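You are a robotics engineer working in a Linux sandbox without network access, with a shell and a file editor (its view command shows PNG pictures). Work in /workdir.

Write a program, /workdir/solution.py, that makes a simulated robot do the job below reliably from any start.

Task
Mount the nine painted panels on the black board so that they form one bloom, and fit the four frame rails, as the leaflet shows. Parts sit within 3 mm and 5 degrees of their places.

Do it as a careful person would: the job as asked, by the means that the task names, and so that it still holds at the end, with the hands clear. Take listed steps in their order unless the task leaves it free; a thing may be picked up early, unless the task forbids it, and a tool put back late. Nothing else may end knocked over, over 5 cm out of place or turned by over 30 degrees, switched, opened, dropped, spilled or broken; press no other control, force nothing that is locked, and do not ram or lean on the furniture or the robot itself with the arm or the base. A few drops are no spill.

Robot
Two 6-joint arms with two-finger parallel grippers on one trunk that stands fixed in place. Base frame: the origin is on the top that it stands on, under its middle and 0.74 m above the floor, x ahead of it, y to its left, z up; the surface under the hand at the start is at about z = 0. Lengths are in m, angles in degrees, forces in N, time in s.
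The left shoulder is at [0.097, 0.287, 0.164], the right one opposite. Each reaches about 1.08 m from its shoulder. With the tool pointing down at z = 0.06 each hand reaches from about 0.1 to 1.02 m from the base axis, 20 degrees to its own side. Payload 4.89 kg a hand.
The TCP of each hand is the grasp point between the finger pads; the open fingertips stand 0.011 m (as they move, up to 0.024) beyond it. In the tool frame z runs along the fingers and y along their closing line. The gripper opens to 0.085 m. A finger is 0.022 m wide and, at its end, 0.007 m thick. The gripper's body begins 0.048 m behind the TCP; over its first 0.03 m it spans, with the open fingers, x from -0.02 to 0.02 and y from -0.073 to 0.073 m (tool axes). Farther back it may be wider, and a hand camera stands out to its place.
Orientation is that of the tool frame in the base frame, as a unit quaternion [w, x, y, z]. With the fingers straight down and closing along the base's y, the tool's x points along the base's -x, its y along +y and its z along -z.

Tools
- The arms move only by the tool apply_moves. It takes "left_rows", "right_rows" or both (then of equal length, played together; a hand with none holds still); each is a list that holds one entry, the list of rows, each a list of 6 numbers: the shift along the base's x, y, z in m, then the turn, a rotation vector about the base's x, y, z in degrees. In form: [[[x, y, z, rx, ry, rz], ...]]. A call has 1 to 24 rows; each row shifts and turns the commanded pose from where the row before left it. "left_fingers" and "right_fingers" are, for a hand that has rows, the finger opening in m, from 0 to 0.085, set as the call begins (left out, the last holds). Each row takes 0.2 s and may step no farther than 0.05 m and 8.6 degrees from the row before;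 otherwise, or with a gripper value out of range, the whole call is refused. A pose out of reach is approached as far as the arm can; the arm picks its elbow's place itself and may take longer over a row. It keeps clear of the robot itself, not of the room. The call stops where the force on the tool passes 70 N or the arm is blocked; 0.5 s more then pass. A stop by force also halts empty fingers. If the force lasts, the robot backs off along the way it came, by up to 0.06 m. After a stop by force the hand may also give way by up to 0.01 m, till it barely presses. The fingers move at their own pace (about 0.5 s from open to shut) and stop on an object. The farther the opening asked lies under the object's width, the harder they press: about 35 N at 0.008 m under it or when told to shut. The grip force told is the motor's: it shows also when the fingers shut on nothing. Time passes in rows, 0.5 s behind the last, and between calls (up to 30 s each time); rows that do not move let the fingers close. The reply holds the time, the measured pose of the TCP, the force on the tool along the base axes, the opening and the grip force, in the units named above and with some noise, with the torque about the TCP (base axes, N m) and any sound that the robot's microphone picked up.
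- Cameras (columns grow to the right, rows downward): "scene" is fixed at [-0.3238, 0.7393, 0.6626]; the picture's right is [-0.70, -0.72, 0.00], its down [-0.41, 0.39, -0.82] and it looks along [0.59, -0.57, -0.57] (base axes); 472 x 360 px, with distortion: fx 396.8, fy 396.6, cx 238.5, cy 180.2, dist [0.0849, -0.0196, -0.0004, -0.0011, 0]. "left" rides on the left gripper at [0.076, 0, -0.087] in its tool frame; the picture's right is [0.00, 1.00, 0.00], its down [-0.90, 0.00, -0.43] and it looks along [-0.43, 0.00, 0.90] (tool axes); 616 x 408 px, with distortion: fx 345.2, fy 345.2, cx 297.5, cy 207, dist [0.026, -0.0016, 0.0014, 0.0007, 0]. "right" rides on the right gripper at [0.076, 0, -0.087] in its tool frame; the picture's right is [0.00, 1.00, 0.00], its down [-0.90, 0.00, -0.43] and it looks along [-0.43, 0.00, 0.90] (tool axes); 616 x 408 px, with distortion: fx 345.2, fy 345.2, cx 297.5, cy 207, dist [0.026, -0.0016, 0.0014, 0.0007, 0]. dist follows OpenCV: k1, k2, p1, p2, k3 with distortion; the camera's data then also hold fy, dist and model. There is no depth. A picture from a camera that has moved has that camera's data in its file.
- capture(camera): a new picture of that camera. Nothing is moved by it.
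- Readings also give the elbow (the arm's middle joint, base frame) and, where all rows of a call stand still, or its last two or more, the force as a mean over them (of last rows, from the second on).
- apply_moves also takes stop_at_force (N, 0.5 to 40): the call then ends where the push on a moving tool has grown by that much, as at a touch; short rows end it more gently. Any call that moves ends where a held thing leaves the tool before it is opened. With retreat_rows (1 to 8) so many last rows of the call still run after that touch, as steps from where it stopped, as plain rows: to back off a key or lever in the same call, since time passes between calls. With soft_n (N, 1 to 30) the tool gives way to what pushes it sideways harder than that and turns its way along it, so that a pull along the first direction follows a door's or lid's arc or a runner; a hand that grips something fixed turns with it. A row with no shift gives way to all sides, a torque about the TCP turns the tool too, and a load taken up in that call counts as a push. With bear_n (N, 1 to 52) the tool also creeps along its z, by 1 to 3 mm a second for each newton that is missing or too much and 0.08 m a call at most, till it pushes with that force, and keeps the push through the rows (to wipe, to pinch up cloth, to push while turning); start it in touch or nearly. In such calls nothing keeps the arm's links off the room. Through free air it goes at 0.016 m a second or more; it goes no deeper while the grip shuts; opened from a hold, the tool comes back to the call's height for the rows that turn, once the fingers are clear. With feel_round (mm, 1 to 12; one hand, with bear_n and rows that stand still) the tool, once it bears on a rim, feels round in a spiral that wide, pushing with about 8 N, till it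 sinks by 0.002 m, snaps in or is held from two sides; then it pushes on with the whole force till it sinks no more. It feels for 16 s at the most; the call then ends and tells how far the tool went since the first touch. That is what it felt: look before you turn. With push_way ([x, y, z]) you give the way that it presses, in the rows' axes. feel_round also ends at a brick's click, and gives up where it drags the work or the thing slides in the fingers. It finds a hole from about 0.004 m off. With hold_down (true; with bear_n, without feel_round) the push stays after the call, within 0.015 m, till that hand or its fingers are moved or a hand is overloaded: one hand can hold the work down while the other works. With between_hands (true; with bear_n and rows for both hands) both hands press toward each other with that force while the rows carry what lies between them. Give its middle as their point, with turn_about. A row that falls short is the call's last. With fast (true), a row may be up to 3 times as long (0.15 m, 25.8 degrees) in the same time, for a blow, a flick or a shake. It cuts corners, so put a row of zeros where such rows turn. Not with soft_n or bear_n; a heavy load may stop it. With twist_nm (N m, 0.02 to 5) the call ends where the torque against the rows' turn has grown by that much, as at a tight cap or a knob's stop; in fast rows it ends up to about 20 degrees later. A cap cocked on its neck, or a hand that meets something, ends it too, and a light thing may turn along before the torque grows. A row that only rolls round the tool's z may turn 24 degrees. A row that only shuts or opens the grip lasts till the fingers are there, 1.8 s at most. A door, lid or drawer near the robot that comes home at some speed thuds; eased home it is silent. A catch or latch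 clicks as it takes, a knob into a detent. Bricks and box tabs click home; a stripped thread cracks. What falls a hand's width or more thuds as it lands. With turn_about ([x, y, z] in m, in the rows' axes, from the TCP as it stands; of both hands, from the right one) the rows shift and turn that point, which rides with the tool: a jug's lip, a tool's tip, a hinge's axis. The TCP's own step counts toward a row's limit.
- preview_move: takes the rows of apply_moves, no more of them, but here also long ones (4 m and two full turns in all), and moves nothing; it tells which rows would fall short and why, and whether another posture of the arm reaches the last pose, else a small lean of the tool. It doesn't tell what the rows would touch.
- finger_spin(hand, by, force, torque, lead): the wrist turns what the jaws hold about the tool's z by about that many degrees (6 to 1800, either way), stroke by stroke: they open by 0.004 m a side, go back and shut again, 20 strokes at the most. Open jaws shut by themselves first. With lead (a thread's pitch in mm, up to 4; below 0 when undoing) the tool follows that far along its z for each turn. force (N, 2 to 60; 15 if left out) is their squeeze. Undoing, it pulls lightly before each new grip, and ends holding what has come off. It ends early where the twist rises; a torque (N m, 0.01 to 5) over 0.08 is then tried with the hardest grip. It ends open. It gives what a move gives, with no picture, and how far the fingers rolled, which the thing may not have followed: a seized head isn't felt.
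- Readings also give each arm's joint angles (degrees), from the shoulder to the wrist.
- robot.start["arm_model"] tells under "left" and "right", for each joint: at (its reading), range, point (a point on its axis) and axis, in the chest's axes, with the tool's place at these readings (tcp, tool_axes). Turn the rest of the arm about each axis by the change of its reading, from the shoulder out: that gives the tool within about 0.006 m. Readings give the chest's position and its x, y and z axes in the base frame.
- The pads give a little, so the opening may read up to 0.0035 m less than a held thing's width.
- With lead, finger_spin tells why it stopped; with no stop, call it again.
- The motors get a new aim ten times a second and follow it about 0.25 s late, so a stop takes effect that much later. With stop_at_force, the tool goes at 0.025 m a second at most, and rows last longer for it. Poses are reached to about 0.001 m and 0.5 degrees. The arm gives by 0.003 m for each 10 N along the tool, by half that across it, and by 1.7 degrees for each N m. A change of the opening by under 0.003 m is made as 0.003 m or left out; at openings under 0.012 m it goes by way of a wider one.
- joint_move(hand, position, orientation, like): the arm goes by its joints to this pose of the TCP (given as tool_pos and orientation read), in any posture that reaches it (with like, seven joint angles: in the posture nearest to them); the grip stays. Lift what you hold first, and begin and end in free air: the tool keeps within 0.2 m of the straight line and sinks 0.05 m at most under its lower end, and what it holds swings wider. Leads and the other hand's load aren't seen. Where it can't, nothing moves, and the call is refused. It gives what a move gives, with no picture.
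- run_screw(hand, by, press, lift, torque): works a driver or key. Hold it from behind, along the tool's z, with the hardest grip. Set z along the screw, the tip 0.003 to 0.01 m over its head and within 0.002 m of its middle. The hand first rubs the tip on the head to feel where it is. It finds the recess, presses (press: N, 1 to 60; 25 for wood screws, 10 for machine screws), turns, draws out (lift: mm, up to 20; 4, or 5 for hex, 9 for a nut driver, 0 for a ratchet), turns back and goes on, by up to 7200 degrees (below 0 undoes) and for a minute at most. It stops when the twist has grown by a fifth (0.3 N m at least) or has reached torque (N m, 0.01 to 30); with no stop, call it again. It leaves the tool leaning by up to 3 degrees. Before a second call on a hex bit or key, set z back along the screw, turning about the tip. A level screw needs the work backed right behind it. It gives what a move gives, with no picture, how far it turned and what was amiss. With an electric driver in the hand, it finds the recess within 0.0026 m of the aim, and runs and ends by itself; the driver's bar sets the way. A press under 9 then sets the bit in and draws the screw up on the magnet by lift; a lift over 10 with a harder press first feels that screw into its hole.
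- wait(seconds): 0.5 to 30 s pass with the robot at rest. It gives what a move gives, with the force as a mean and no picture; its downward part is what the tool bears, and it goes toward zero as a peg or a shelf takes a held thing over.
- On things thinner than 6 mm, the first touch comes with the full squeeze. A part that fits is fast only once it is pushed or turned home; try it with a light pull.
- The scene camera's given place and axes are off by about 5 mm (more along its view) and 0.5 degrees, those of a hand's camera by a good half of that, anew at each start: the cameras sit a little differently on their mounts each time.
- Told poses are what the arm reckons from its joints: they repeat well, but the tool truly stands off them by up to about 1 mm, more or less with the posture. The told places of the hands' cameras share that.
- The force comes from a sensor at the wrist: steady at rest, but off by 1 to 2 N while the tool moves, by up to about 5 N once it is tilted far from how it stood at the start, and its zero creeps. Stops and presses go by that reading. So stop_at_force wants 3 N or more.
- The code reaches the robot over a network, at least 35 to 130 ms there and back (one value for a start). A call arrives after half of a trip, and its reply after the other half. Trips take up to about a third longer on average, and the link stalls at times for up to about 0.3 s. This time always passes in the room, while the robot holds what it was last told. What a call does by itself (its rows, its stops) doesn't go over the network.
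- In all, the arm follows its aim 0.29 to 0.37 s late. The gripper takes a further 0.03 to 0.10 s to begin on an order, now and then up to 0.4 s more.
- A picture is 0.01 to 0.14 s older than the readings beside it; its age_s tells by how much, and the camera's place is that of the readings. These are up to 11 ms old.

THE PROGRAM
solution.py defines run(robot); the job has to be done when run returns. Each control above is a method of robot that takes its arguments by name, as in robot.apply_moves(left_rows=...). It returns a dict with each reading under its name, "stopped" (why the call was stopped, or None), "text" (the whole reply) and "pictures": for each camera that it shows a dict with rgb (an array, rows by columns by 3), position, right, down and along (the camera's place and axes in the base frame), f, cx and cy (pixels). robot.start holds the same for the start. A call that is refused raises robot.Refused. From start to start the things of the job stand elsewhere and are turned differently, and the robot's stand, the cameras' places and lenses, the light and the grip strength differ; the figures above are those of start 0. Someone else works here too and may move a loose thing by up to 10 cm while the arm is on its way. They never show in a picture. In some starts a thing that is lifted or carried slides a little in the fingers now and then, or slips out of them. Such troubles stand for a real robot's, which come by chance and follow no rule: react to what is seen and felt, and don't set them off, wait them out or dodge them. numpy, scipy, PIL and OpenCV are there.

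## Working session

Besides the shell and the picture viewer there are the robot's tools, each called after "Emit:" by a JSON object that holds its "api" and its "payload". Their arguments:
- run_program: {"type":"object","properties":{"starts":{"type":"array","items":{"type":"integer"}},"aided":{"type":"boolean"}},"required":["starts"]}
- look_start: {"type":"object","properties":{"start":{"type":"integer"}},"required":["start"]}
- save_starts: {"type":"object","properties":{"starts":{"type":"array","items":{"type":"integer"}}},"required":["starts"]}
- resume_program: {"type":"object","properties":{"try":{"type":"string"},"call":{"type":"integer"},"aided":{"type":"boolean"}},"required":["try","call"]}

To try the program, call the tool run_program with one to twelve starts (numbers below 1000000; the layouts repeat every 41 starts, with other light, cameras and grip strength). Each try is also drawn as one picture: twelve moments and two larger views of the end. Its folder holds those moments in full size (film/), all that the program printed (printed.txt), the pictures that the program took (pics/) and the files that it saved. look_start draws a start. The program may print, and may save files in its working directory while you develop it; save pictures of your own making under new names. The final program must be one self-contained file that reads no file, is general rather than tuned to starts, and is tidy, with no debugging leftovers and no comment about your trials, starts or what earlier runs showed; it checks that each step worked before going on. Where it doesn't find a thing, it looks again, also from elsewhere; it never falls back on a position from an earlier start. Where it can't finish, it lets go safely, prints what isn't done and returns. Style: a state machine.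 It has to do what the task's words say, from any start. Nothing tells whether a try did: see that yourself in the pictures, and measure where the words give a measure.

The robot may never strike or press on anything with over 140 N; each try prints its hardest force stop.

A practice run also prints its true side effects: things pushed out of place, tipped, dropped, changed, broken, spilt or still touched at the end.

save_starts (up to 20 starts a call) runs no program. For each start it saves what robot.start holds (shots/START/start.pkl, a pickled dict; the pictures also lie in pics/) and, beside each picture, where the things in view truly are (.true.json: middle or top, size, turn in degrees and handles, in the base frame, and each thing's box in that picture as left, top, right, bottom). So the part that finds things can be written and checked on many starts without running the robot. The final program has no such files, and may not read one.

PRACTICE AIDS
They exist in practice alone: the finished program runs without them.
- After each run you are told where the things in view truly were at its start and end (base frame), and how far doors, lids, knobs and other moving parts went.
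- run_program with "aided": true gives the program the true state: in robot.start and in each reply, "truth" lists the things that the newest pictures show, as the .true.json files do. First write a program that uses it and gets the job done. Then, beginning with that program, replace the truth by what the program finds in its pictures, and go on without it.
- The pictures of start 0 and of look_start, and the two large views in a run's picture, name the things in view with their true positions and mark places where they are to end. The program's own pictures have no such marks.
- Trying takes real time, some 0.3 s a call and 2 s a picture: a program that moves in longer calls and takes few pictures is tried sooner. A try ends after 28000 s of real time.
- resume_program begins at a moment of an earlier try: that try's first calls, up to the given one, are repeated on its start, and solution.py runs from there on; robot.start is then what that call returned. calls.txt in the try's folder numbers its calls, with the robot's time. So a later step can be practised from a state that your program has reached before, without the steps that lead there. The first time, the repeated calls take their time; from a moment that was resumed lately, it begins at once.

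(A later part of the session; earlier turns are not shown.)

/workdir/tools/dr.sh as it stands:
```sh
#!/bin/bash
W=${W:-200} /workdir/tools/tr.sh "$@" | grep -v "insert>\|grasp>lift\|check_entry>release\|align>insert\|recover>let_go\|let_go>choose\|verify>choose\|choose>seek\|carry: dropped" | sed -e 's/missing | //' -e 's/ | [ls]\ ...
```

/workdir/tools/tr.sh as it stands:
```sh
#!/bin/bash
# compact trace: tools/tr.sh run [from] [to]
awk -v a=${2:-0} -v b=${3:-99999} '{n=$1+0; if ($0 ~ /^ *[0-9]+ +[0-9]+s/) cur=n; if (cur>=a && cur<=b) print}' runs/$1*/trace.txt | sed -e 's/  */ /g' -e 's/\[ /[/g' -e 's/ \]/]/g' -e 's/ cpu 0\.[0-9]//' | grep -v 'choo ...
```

```bash
cd /workdir; for s in 459 497 501; do echo "== $s"; W=150 bash tools/dr.sh 033_start$s | grep -A5 "DROPPED" | grep -v "^--\|verify\|work_in\|DROPPED" | sed -e 's/cpu *[0-9.]* //' -e 's/ at \[[^]]*\]//' -e 's/ cost [0-9.]*//' -e 's/ open.* rel [0-9.]*[0-9]//'; done | cut -c1-140
```

```text
== 459
 186 292s seek>choose panel 2 [0.274 0.582 0.028] yaw 84 err [-0.4 -0.2 -0.4] -0.8 tilt 30.0/30
 190 292s plan>approach left panel 2 w 0.058 tilt 30 SEAT
 190 299s approach>grasp err [-0.1 -0.5 -0.5] 0.5 tilt 28.7/30
 214 328s plan>approach left panel 6 w 0.048 tilt 0 SEAT
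 214 336s approach>grasp err [-0.2 0.3 -0.2] 0.2 tilt 0.0/0
 228 354s seek>choose panel 6 [0.249 0.602 0.029] yaw 66 err [0. 0.6 -0.5] -0.2 tilt 29.5/30
 232 354s plan>approach left panel 6 w 0.048 tilt 10 SEAT
 232 367s approach>grasp err [0.6 -0.2 -0.7] -0.3 tilt 30.6/30
 258 397s plan>approach left panel 4 w 0.038 tilt 0 SEAT
 258 403s approach>grasp err [-0.8 0.8 -0.3] -0.6 tilt 0.0/0
 272 422s seek>choose panel 4 [0.346 0.518 0.035] yaw -33 err [-0. 1. 1.2] 0.0 tilt 6.1/12
 276 422s plan>approach left panel 4 w 0.038 tilt 0 SEAT
 276 428s approach>grasp err [0.3 0.5 -0.7] -0.4 tilt 11.9/12
 300 454s plan>approach left panel 8 w 0.033 tilt 10 SEAT
 300 463s approach>grasp err [-0.7 -0.4 -0.3] -0.2 tilt 0.0/0
 367 559s seek>choose short rail [0.317 0.513 0.037] yaw 5 err [-0.5 -0.9 -0.9] 0.4 tilt 1.2/0
 371 559s plan>approach left short rail w 0.018 tilt 10 SEAT
 371 568s approach>grasp err [-0.4 -0.2 -0.3] 0.3 tilt 0.3/0
 398 598s plan>approach left short rail w 0.018 tilt 0 SEAT
 398 604s approach>grasp err [-0. 0.6 -0.1] 0.4 tilt 0.0/0
 412 624s seek>choose short rail [0.45 0.625 0.026] yaw 4 err [-2.6 -0.1 -2.8] 0.5 tilt 24.0/28
 416 624s plan>approach left short rail w 0.018 tilt 0 SEAT
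 416 634s approach>grasp err [-0.6 -0.5 -0.6] 0.5 tilt 28.2/28
 443 666s plan>approach left long rail w 0.018 tilt 0 SEAT
 443 672s approach>grasp err [-0.5 0.1 -0.1] 0.2 tilt 0.0/0
 457 692s seek>choose long rail [0.209 0.602 0.043] yaw 2 err [9.8 1. 15.1] 0.5 tilt 1.4/10
 461 692s plan>approach left long rail w 0.018 tilt 0 SEAT
 461 699s approach>grasp err [11.4 -1.5 11.5] 0.9 tilt 8.8/10
align: long rail has swung too far in the fingers
 484 738s seek>choose long rail [0.168 0.645 0.011] yaw 60 err [-0.5 0.1 -0.] 0.4 tilt 0.0/0
 539 852s seek>choose long rail [0.306 0.601 0.039] yaw -1 err [0. 0.7 -1.5] -0.2 tilt 3.2/1
 543 852s plan>approach left long rail w 0.018 tilt 0 SEAT
 543 866s approach>grasp err [0.3 -0.2 -0.6] -0.3 tilt 1.8/1
 576 917s choose>inspect far long rail try 2
== 497
 197 329s seek>choose panel 4 [0.372 0.137 0.025] yaw 104 err [0. -0.1 2.] 3.1 tilt 30.4/31
 201 329s plan>approach left panel 4 w 0.038 tilt 0 SEAT
 201 337s approach>grasp err [0.3 0.2 0.3] 3.6 tilt 30.6/31
 225 368s plan>approach left panel 6 w 0.048 tilt 0 SEAT
 225 374s approach>grasp err [-0.4 -0.1 -0.3] -0.2 tilt 0.0/0
 239 392s seek>choose panel 6 [0.245 0.087 0.032] yaw 112 err [0. -0.3 4.4] -0.4 tilt 22.2/26
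 243 392s plan>approach left panel 6 w 0.048 tilt 0 SEAT
 243 401s approach>choose err [0.3 0.2 -1.6] -0.6 tilt 26.3/26
 250 401s plan>approach right panel 6 w 0.048 tilt 0 SEAT
 250 425s approach>grasp err [-0.2 0.6 -1.6] -0.5 tilt 26.1/26
 296 487s seek>choose panel 2 [0.389 -0.102 0.021] yaw -30 err [-0. 0.8 5.7] 0.2 tilt 2.2/10
 300 487s plan>approach right panel 2 w 0.043 tilt 0 SEAT
 300 502s approach>choose err [-0.3 -1.1 0.5] 1.4 tilt 13.3/10
 309 502s plan>approach right panel 2 w 0.043 tilt 0 SEAT
 309 508s approach>grasp err [0.3 -0.2 -0.7] 1.0 tilt 9.5/10
 402 641s seek>choose short rail [0.303 0.083 0.036] yaw -5 err [-1. -0.2 -1.9] 0.4 tilt 1.3/0
 406 641s plan>approach left short rail w 0.018 tilt 0 SEAT
 406 657s approach>grasp err [-0.1 0.4 -1.6] 0.2 tilt 0.5/0
 439 703s plan>approach left short rail w 0.018 tilt 0 SEAT
 454 734s seek>choose short rail [0.287 -0.025 0.037] yaw 2 err [-0.8 0.7 -1.3] -0.1 tilt 0.8/0
 458 734s plan>approach right short rail w 0.018 tilt 0 SEAT
 458 756s approach>grasp err [0.4 0.2 -1.4] 0.1 tilt 0.3/0
 488 786s plan>approach right long rail w 0.018 tilt 0 SEAT
 488 792s approach>grasp err [-0.2 0.2 -0.2] -0.0 tilt 0.0/0
 502 811s seek>choose long rail [0.285 -0.031 0.037] yaw 0 err [-0.7 0.5 -1.4] 0.0 tilt 2.4/0
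 506 811s plan>approach left long rail w 0.018 tilt 0 SEAT
 506 825s approach>grasp err [0.2 1.1 -0.5] -0.0 tilt 1.2/0
 537 872s plan>approach left long rail w 0.018 tilt 0 SEAT
 551 897s seek>choose long rail TIPPED2 [0.226 0.049 0.033] yaw -2 err [6. 0.8 -7.5] 0.5 tilt 2.1/18
 555 897s plan>approach right long rail TIPPED2 w 0.018 tilt 0 RELAY [0.32 -0.18 
 555 929s approach>grasp err [-0.2 1.1 -4.4] 0.7 tilt 12.0/18
 571 966s hand_over>carry 
 587 981s plan>approach right long rail TIPPED0 w 0.022 tilt 0 RELAY [0.32 -0.21 0
== 501
 191 314s seek>choose panel 4 [0.289 0.09 0.032] yaw 74 err [-1.1 -0.5 2.] -3.4 tilt 0.8/38
 195 314s plan>approach left panel 4 w 0.038 tilt 0 SEAT
 195 320s approach>choose err [-0.1 0.1 -1.2] -3.6 tilt 38.6/38
 201 320s plan>approach left panel 4 w 0.054 tilt 0 SEAT
 201 329s approach>grasp err [-0.2 -0.1 -0.5] -3.8 tilt 38.6/38
 239 382s seek>choose panel 6 [0.298 -0.024 0.036] yaw -11 err [-0.2 -0.2 2.8] -1.6 tilt 6.2/11
 243 382s plan>approach right panel 6 w 0.048 tilt 0 SEAT
 243 398s approach>grasp err [-1.2 -0.1 -0.4] -1.2 tilt 10.0/11
 270 424s plan>approach left panel 2 w 0.058 tilt 40 SEAT
 270 442s approach>grasp err [0.5 -0.5 -0.5] -0.8 tilt 0.0/0
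 294 482s seek>choose panel 2 [0.349 -0.072 0.032] yaw 164 err [-0. 0.1 3.1] 2.5 tilt 25.5/25
 298 482s plan>approach right panel 2 w 0.043 tilt 0 SEAT
 298 503s approach>grasp err [-1.1 0.2 -0.] 2.5 tilt 26.4/25
 329 538s plan>approach left panel 8 w 0.033 tilt 0 SEAT
 329 552s approach>grasp err [-0.3 0. -0.3] 0.3 tilt 0.0/0
 409 686s seek>choose short rail [0.242 -0.022 0.032] yaw 167 err [4.4 -0.6 -3.] -0.2 tilt 2.0/13
 417 686s plan>approach right short rail w 0.018 tilt 0 SEAT
 417 704s approach>grasp err [-0. 0.3 -2.1] -0.3 tilt 12.2/13
 450 753s plan>approach right short rail w 0.018 tilt 0 SEAT
 464 778s seek>choose short rail [0.429 0.064 0.03] yaw 2 err [-6. 0.9 -3.] 0.3 tilt 2.8/12
 468 778s plan>approach left short rail w 0.018 tilt 0 SEAT
 468 795s approach>grasp err [0. 0.1 -0.8] 0.5 tilt 11.8/12
 497 826s plan>approach right long rail w 0.018 tilt 0 SEAT
 497 832s approach>grasp err [-0.8 -0.4 -0.3] -0.4 tilt 0.0/0
 511 850s seek>choose long rail TIPPED2 [0.301 -0.045 0.037] yaw 8 err [-2. 0.2 -1.3] -0.1 tilt 1.6/0
 515 850s plan>approach left long rail TIPPED2 w 0.018 tilt 0 RELAY [0.38 0.21 0
 515 869s approach>choose err [-0.3 0.1 0.1] -0.3 tilt 0.3/0
 523 869s plan>approach right long rail w 0.018 tilt 0 SEAT
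 523 889s approach>choose err [-0.9 -0.7 1.1] -0.3 tilt 3.6/0
 643 1110s seek>choose long rail [0.36 0.007 0.041] yaw 163 err [-1.5 -0.5 0.7] -0.2 tilt 1.3/1
 647 1110s plan>approach left long rail w 0.018 tilt 0 SEAT
 647 1125s approach>grasp err [-0.1 -0. 0.2] -0.2 tilt 3.2/1
 675 1156s choose>inspect near long rail try 5
 675 1160s inspect>finish 
```

```bash
cd /workdir && ls && ls src tools runs | head -100 && wc -l src/*.py
```

```text
pics
runs
shots
solution.py
src
start0
tools
v
runs:
002_start1
005_start4
006_start4
007_start4
008_start4
009_start4
010_start3
011_start15
011_start5
012_start15
012_start3
012_start4
012_start5
013_start15
014_start15
015_start15
015_start3
015_start4
015_start5
016_start4
017_start8
018_start15
018_start24
018_start37
018_start4
019_start1
019_start17
019_start21
019_start29
019_start32
019_start33
019_start40
019_start8
020_start1
020_start21
020_start24
020_start32
020_start40
020_start8
021_start1
021_start17
021_start29
021_start32
021_start33
021_start8
022_start410
022_start412
022_start416
022_start417
022_start419
022_start420
022_start421
022_start422
022_start423
022_start424
022_start426
022_start428
023_start429
023_start430
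023_start432
023_start433
023_start434
023_start435
023_start436
023_start437
023_start438
023_start440
023_start441
023_start444
024_start436
025_start436
026_start445
026_start446
026_start448
026_start449
027_start445
028_start445
029_start445
030_start445
031_start445
032_start434
032_start440
032_start454
032_start455
032_start456
032_start459
032_start466
032_start486
032_start487
032_start488
032_start489
032_start490
033_start459
033_start496
033_start497
033_start501

src:
a_geometry.py
   153 src/a_geometry.py
   210 src/b_models.py
   373 src/c_vision.py
   183 src/d_arm.py
   334 src/e_scene.py
   258 src/f_motion.py
   350 src/g_grasps.py
   462 src/h_job.py
  2323 total
```

```bash
cd /workdir && cat src/a_geometry.py src/b_models.py
```

```text
"""Mounts nine painted panels and four frame rails on the black board of the "Framed Bloom" kit.

The hand cameras find the parts by fitting models of them, and are calibrated on the board.
A state machine then takes the parts in the leaflet's order and checks each step.
Lengths are in metres, angles in degrees, and poses are 4 x 4 matrices in the base frame.
"""
import base64
import copy
import functools
import itertools
from dataclasses import dataclass, field

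import cv2
import numpy as np
from scipy.optimize import least_squares
from scipy.spatial import ConvexHull
from scipy.spatial.transform import Rotation

# ---------------------------------------------------------------- geometry

X_AXIS, Y_AXIS, UP = np.eye(3)


def pose(shift=(0, 0, 0), turn=(0, 0, 0)):
    """Pose, or stack of poses, from a shift and a rotation vector."""
    shift, turn = np.broadcast_arrays(np.asarray(shift, float), np.asarray(turn, float))
    result = np.tile(np.eye(4), shift.shape[:-1] + (1, 1))
    result[..., :3, :3] = Rotation.from_rotvec(np.radians(turn)).as_matrix()
    result[..., :3, 3] = shift
    return result


def flat_pose(x, y, z, yaw):
    x, y, z, yaw = np.broadcast_arrays(x, y, z, yaw)
    return pose(np.stack([x, y, z], -1), yaw[..., None] * UP)


def shifted(frame, shift):
    result = frame.copy()
    result[..., :3, 3] += shift
    return result


def inverse(frame):
    return np.linalg.inv(frame)


def rotate(frame, vectors):
    return vectors @ np.swapaxes(frame[..., :3, :3], -1, -2)


def apply(frame, points):
    return rotate(frame, points) + frame[..., None, :3, 3]


def turn_between(start, end):
    """Rotation vector, about the base axes, that turns one pose into another."""
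    return Rotation.from_matrix(rotate(start, end[..., :3, :3])).as_rotvec(degrees=True)


def gap_between(start, end):
    return norm(end[..., :3, 3] - start[..., :3, 3]), norm(turn_between(start, end))


def yaw_of(frame):
    return np.degrees(np.arctan2(frame[1, 0], frame[0, 0]))


def tilt_of(frame):
    return np.degrees(np.arccos(np.clip(frame[2, 2], -1, 1)))


def norm(vectors):
    return np.linalg.norm(vectors, axis=-1)


def unit(vectors):
    return vectors / np.maximum(norm(vectors), 1e-12)[..., None]


def dot(a, b):
    return (a * b).sum(-1)


def grid(*axes):
    return np.stack(np.meshgrid(*axes, indexing="ij"), -1).reshape(-1, len(axes)).astype(float)


def spread(low, high, step):
    """Middles of equal cells, about one step wide, between two bounds."""
    count = max(1, round((high - low) / step))
    return low + (np.arange(count) + 0.5) * (high - low) / count


def circle(radius, z, count):
    angle = np.arange(count) * 2 * np.pi / count
    return np.c_[radius * np.cos(angle), radius * np.sin(angle), np.full(count, z)]


def segment_distances(first, second):
    """Distances between all segments (..., n, 2, 3) and all segments (..., m, 2, 3)."""
    u = (first[..., 1, :] - first[..., 0, :])[..., :, None, :]
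    v = (second[..., 1, :] - second[..., 0, :])[..., None, :, :]
    w = first[..., :, None, 0, :] - second[..., None, :, 0, :]
    uu, vv, uv, uw, vw = dot(u, u) + 1e-12, dot(v, v) + 1e-12, dot(u, v), dot(u, w), dot(v, w)
    s = np.clip((uv * vw - uw * vv) / (uu * vv - uv * uv + 1e-14), 0, 1)
    t = np.clip((uv * s + vw) / vv, 0, 1)
    s = np.clip((uv * t - uw) / uu, 0, 1)
    return norm(w + s[..., None] * u - t[..., None] * v)


@dataclass
class Solid:
    """Convex body: its corners, and its faces as outward normals with offsets."""
    corners: np.ndarray
    normals: np.ndarray
    offsets: np.ndarray

    @staticmethod
    def around(points):
        points = np.asarray(points, float)
        planes = ConvexHull(points).equations
        planes = planes[np.unique(planes.round(5) + 0.0, axis=0, return_index=True)[1]]
        return Solid(points, planes[:, :3], planes[:, 3])

    @staticmethod
    def box(xs, ys, zs):
        return Solid.around(grid(xs, ys, zs))

    def at(self, frame):
        normals = rotate(frame, self.normals)
        return Solid(apply(frame, self.corners), normals, self.offsets - normals @ frame[:3, 3])

    def grown(self, margin):
        return Solid(self.corners, self.normals, self.offsets - margin)

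    def distance(self, points):
        """Signed distance; beside edges and corners it errs on the near side."""
        return (points @ self.normals.T + self.offsets).max(-1)

    def hides(self, points, eye, margin=-0.0002):
        """Which points have this body, grown by the margin, between them and the eye."""
        outside = points @ self.normals.T + self.offsets - margin
        rate = (eye - points) @ self.normals.T
        crossing = -outside / np.where(np.abs(rate) < 1e-12, 1e-12, rate)
        enter = np.where(rate <= -1e-12, crossing, 0).max(-1)
        leave = np.where(rate > -1e-12, crossing, 1).min(-1)
        return np.maximum(enter, 0) < np.minimum(leave, 1)

    def edges(self):
        on_face = np.abs(self.corners @ self.normals.T + self.offsets) < 1e-6
        pairs = itertools.combinations(range(len(self.corners)), 2)
        return [self.corners[[a, b]] for a, b in pairs if (on_face[a] & on_face[b]).sum() >= 2]


# ---------------------------------------------------------------- models of the things

# Board frame: x runs from the near row to the far row of the leaflet's top view, y to its left.
BOARD_HALF = np.array([0.107, 0.114])
BOARD_TOP, BLOCK_TOP, PIN_TOP = 0.009, 0.019, 0.031
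PINS = BOARD_HALF - 0.009
ROWS = ((0.0555, 0.043), (-0.005, 0.054), (-0.0605, 0.033))         # middle, depth
COLUMNS = ((0.065, 0.038), (0.005, 0.058), (-0.06, 0.048))          # middle, width
PANEL_HEIGHT, PANEL_WALL = 0.018, 0.0075
RAIL_WIDTH, RAIL_HEIGHT, RAIL_LAP, HOLE_RADIUS = 0.018, 0.022, 0.0185, 0.0035
CLOCK_RADIUS, CLOCK_HEIGHTS = 0.085, (0.03, 0.038)
LEAFLET_HALF, LEAFLET_HEIGHT, LEAFLET_RIDGE = np.array([0.0965, 0.21]), 0.265, 0.043

TABLE_RGB = np.array([140.0, 160.0, 128.0])
BOARD_RGB, BLOCK_RGB, RAIL_RGB = (50, 48, 48), (188, 158, 108), (150, 117, 74)
PAPER_RGB, CLOCK_RGB = (178, 176, 168), (38, 58, 88)
SHADE = 0.62                            # how bright a face is that stands upright
PAINT_BLURS = np.array([0.0007, 0.0012, 0.0019, 0.003])

# The bloom as the leaflet shows it from above, without the gaps: a WebP picture, one pixel a millimetre.
BLOOM = """
@BLOOM@
"""


@dataclass(eq=False)
class Model:
    """What a thing looks like: solids, points on its edges, and coloured points on its faces."""
    name: str
    solids: list
    edge_points: np.ndarray
    edge_ways: np.ndarray
    edge_normals: np.ndarray            # the two faces that meet at each edge point
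    skin_points: np.ndarray
    skin_normals: np.ndarray
    skin_colours: np.ndarray            # one set for each of PAINT_BLURS
    half: np.ndarray
    crease_weight: float = 0.6          # of edges between two faces in view, against outline edges
    patterned: bool = False
    mottle: float = 1.0                 # how far its colours may stray, in clear differences
    turn_range: float = 360.0
    turn_step: float = 12.0
    tipped: list = field(default_factory=list)      # models of the same part on its sides and on its face
    upright: "Model" = None                         # for one of those: the part's usual model,
    turn: np.ndarray = field(default_factory=pose)  # and the turn away from it

    @property
    def kind(self):
        return self.upright or self

    @property
    def is_tipped(self):
        return self.upright is not None


def edge_samples(solid, step, wanted=lambda middle: True, shortest=0.008):
    """Rows of point, direction and the two face normals, along the edges of a solid."""
    rows = []
    for start, end in solid.edges():
        length = norm(end - start)
        on_edge = np.abs(solid.normals @ (start + end) / 2 + solid.offsets) < 1e-6
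        if length >= shortest:
            points = start + spread(0.001, length - 0.001, step)[:, None] * unit(end - start)
            rows += [[point, unit(end - start), *solid.normals[on_edge][:2]] for point in points if wanted(point)]
    return rows


def ring_samples(middle, radius, count):
    return [[middle + point, unit(np.cross(UP, point)), UP, -UP] for point in circle(radius, 0, count)]


def build_model(name, solids, edges, patches, half, **traits):
    """Patches are (points, normal, colour); the colour is one for all, or one for each blur and point."""
    edges = np.array(edges)
    normals = np.vstack([np.broadcast_to(normal, points.shape) for points, normal, _ in patches])
    colours = np.concatenate([np.broadcast_to(colour, (len(PAINT_BLURS),) + points.shape)
                              for points, _, colour in patches], 1)
    return Model(name, solids, edges[:, 0], edges[:, 1], edges[:, 2:], np.vstack([patch[0] for patch in patches]),
                 normals, colour_features(colours), np.array(half), **traits)


def tipped_model(model, turn, edges, patches, **traits):
    """A part's model after a turn onto another face. The edges and patches are those of all its faces."""
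    turn = pose(turn=turn).round()
    patches = [(rotate(turn, points), rotate(turn, normal), np.multiply(colour, 1 if normal @ turn[2, :3] else SHADE))
               for points, normal, colour in patches if normal @ turn[2, :3] >= 0]
    return build_model(model.name, [solid.at(turn) for solid in model.solids], rotate(turn, np.array(edges)), patches,
                       np.abs(rotate(turn, model.half)), upright=model, turn=turn, **traits)


def level_guise(model, frame):
    """Of a part's models the one, with its pose, that shows the part at this pose as most nearly level."""
    options = [(guise, frame @ model.turn @ inverse(guise.turn)) for guise in [model.kind] + model.kind.tipped]
    return min(options, key=lambda option: tilt_of(option[1]))


def panel_model(bloom, row, column):
    """A box with a pocket underneath. The paint at the rim of its face runs down its sides."""
    depth, width = ROWS[row][1], COLUMNS[column][1]
    top, left = (round(1000 * sum(size for _, size in cells)) for cells in (ROWS[:row], COLUMNS[:column]))
    paint = bloom[top:top + round(1000 * depth), left:left + round(1000 * width)]
    half = np.array([depth, width, PANEL_HEIGHT]) / 2
    box = Solid.box(*np.c_[-half, half])

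    def face(normal):
        points = grid(*((n * h,) if n else spread(-h + 0.002, h - 0.002, 0.003) for n, h in zip(normal, half)))
        pixels = np.clip((1000 * (half[:2] - points[:, :2]) - 0.5)[:, ::-1], 1, np.array(paint.shape[1::-1]) - 2)
        return points, normal, [sample(cv2.GaussianBlur(paint, (0, 0), 1000 * blur), pixels) for blur in PAINT_BLURS]

    edges = edge_samples(box, 0.004)
    model = build_model(f"panel {3 * row + column + 1}", [box], edges, [face(UP)], half, patterned=True)
    inner, back = half - [PANEL_WALL, PANEL_WALL, 0], face(-UP)[0]
    edges += edge_samples(Solid.box(*np.c_[-inner, inner]), 0.004, lambda point: point[2] < 1e-4 - half[2])
    patches = [face(normal) for normal in (UP, X_AXIS, -X_AXIS, Y_AXIS, -Y_AXIS)]
    patches.append((back[(np.abs(back) > inner + 0.001).any(1)], -UP, BLOCK_RGB))
    turns = (90 * X_AXIS, -90 * X_AXIS, 90 * Y_AXIS, -90 * Y_AXIS, 180 * X_AXIS)
    model.tipped = [tipped_model(model, turn, edges, patches, patterned=True) for turn in turns]
    return model


def rail_model(name, length, tabs_up):
    """A bar with half-lapped ends; its tabs lie at the top or at the bottom."""
    half = np.array([length, RAIL_WIDTH, RAIL_HEIGHT]) / 2
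    shoulder, sides = half[0] - RAIL_LAP, (-half[1], half[1])
    tab_faces = {1: half[2] * tabs_up, -1: -half[2] * (not tabs_up)}        # heights of their tops and bottoms
    body = Solid.box((-shoulder, shoulder), sides, (-half[2], half[2]))
    tabs = Solid.box((-half[0], half[0]), sides, list(tab_faces.values()))
    edges = edge_samples(body, 0.006, lambda p: abs(p[0]) < shoulder - 1e-4)
    edges += edge_samples(body, 0.002, lambda p: abs(p[0]) > shoulder - 1e-4 and (p[2] > 0) != tabs_up)
    edges += edge_samples(tabs, 0.002, lambda p: abs(p[0]) > shoulder)
    along, ends = spread(-shoulder, shoulder, 0.008), np.outer((-1, 1), half[0] - np.array([0.003, 0.014])).ravel()

    def holes(side):
        middles = grid((0.009 - half[0], half[0] - 0.009), (0,), (tab_faces[side],))
        return sum((ring_samples(middle, HOLE_RADIUS, 14) for middle in middles), [])

    def face(side):
        points = [grid(along, (-0.005, 0, 0.005), (side * half[2],)), grid(ends, (-0.006, 0.006), (tab_faces[side],))]
        return np.vstack(points), side * UP, RAIL_RGB

    def flank(side):
        points = [grid(along, (side * half[1],), (-0.007, 0, 0.007)),
                  grid(ends, (side * half[1],), tab_faces[-1] + np.array([0.003, 0.008]))]
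        return np.vstack(points), side * Y_AXIS, RAIL_RGB

    traits = dict(turn_range=180.0, turn_step=3.0)
    model = build_model(name, [body, tabs], edges + holes(1), [face(1)], half, **traits)
    model.tipped = [tipped_model(model, 90 * side * X_AXIS, edges, [flank(side)], **traits) for side in (-1, 1)]
    model.tipped.append(tipped_model(model, 180 * X_AXIS, edges + holes(-1), [face(-1)], **traits))
    return model


def board_model():
    slab = Solid.box(*np.c_[-BOARD_HALF, BOARD_HALF], (0, BOARD_TOP))
    blocks = []
    for (x, depth), (y, width) in itertools.product(ROWS, COLUMNS):
        half = np.array([depth, width]) / 2 - PANEL_WALL
        levels = ((half, BOARD_TOP), (half, BLOCK_TOP - 0.0035), (half - 0.0025, BLOCK_TOP))
        blocks.append(Solid.around(np.vstack([grid(*np.c_[-h, h], (z,)) for h, z in levels]) + [x, y, 0]))
    pins = [Solid.around(np.vstack([circle(0.003, z, 8) for z in (BOARD_TOP, PIN_TOP)]) + [x, y, 0])
            for x, y in grid(*np.c_[-PINS, PINS])]
    cleats = [Solid.box((s * 0.1075, s * 0.1235), (y - 0.015, y + 0.015), (0, 0.007))
              for s in (-1, 1) for y in (-0.0685, 0.0685)]
    cleats += [Solid.box((-0.015, 0.015), (s * 0.1145, s * 0.1305), (0, 0.007)) for s in (-1, 1)]
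    edges = edge_samples(slab, 0.008, shortest=0.1) + sum((edge_samples(block, 0.005) for block in blocks), [])
    points = grid(*(spread(-h, h, 0.012) for h in BOARD_HALF), (BLOCK_TOP - 0.0005,))
    to_block = np.min([block.distance(points) for block in blocks], 0)
    patches = [(points[to_block < 0] + 0.0005 * UP, UP, BLOCK_RGB),
               (points[to_block > 0.008] * [1, 1, 0] + BOARD_TOP * UP, UP, BOARD_RGB)]
    return build_model("board", [slab] + blocks + pins + cleats, edges, patches, np.r_[BOARD_HALF, BOARD_TOP],
                       crease_weight=0.0, patterned=True, turn_step=5.0)


def clock_model():
    """The raised clock face of the neighbouring kit, which may overhang a rail."""
    low, high = CLOCK_HEIGHTS
    disc = Solid.around(np.vstack([circle(CLOCK_RADIUS + 0.001, z, 24) for z in (low, high)]))
    puck = Solid.around(np.vstack([circle(0.042, z, 12) for z in (0, low)]))
    patches = [(np.vstack([circle(0.078, high, 24), circle(0.064, high, 24)]), UP, CLOCK_RGB),
               (circle(0.015, high, 8), UP, (112, 122, 122))]
    return build_model("clock face", [disc, puck], ring_samples(high * UP, CLOCK_RADIUS, 60), patches,
                       (CLOCK_RADIUS, CLOCK_RADIUS, high), mottle=2.2, turn_range=1.0)


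def leaflet_model():
    """A card that leans back from its front edge, which lies towards -x."""
    depth, width = LEAFLET_HALF
    tent = Solid.around(np.vstack([grid((-depth, depth), (-width, width), (0,)),
                                   grid((LEAFLET_RIDGE, depth), (-width, width), (LEAFLET_HEIGHT,))]))
    slope = unit(np.array([LEAFLET_RIDGE + depth, 0, LEAFLET_HEIGHT]))
    facing = np.cross(slope, [0, 1, 0])
    on_face = lambda ups, ys: np.array([[-depth, y, 0] + up * slope for up, y in grid(ups, ys)])
    along, ups = spread(-width, width, 0.015), spread(0, 0.12, 0.015)
    edges = [[point, (0, 1, 0), facing, -UP] for point in on_face((0,), along)]
    edges += [[point, slope, facing, -facing] for point in on_face(ups, (-width, width))]
    patches = [(on_face((0.008,), along), facing, PAPER_RGB),
               (on_face(ups, (-width + 0.007, width - 0.007)), facing, PAPER_RGB),
               (grid((-depth - 0.012,), along, (0,)), UP, TABLE_RGB),
               (grid((-depth - 0.005, -depth + 0.01), (-width - 0.015, width + 0.015), (0,)), UP, TABLE_RGB)]
    return build_model("leaflet", [tent], edges, patches, (depth, width, LEAFLET_HEIGHT), turn_step=3.0)


def kit_models():
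    """The nine panels by row and column, and the two kinds of rail."""
    picture = cv2.imdecode(np.frombuffer(base64.b64decode(BLOOM), np.uint8), cv2.IMREAD_COLOR)
    bloom = picture[..., ::-1].astype(np.float32)
    panels = {cell: panel_model(bloom, *cell) for cell in itertools.product(range(3), repeat=2)}
    return panels, rail_model("short rail", 2 * BOARD_HALF[0], False), rail_model("long rail", 2 * BOARD_HALF[1], True)
```

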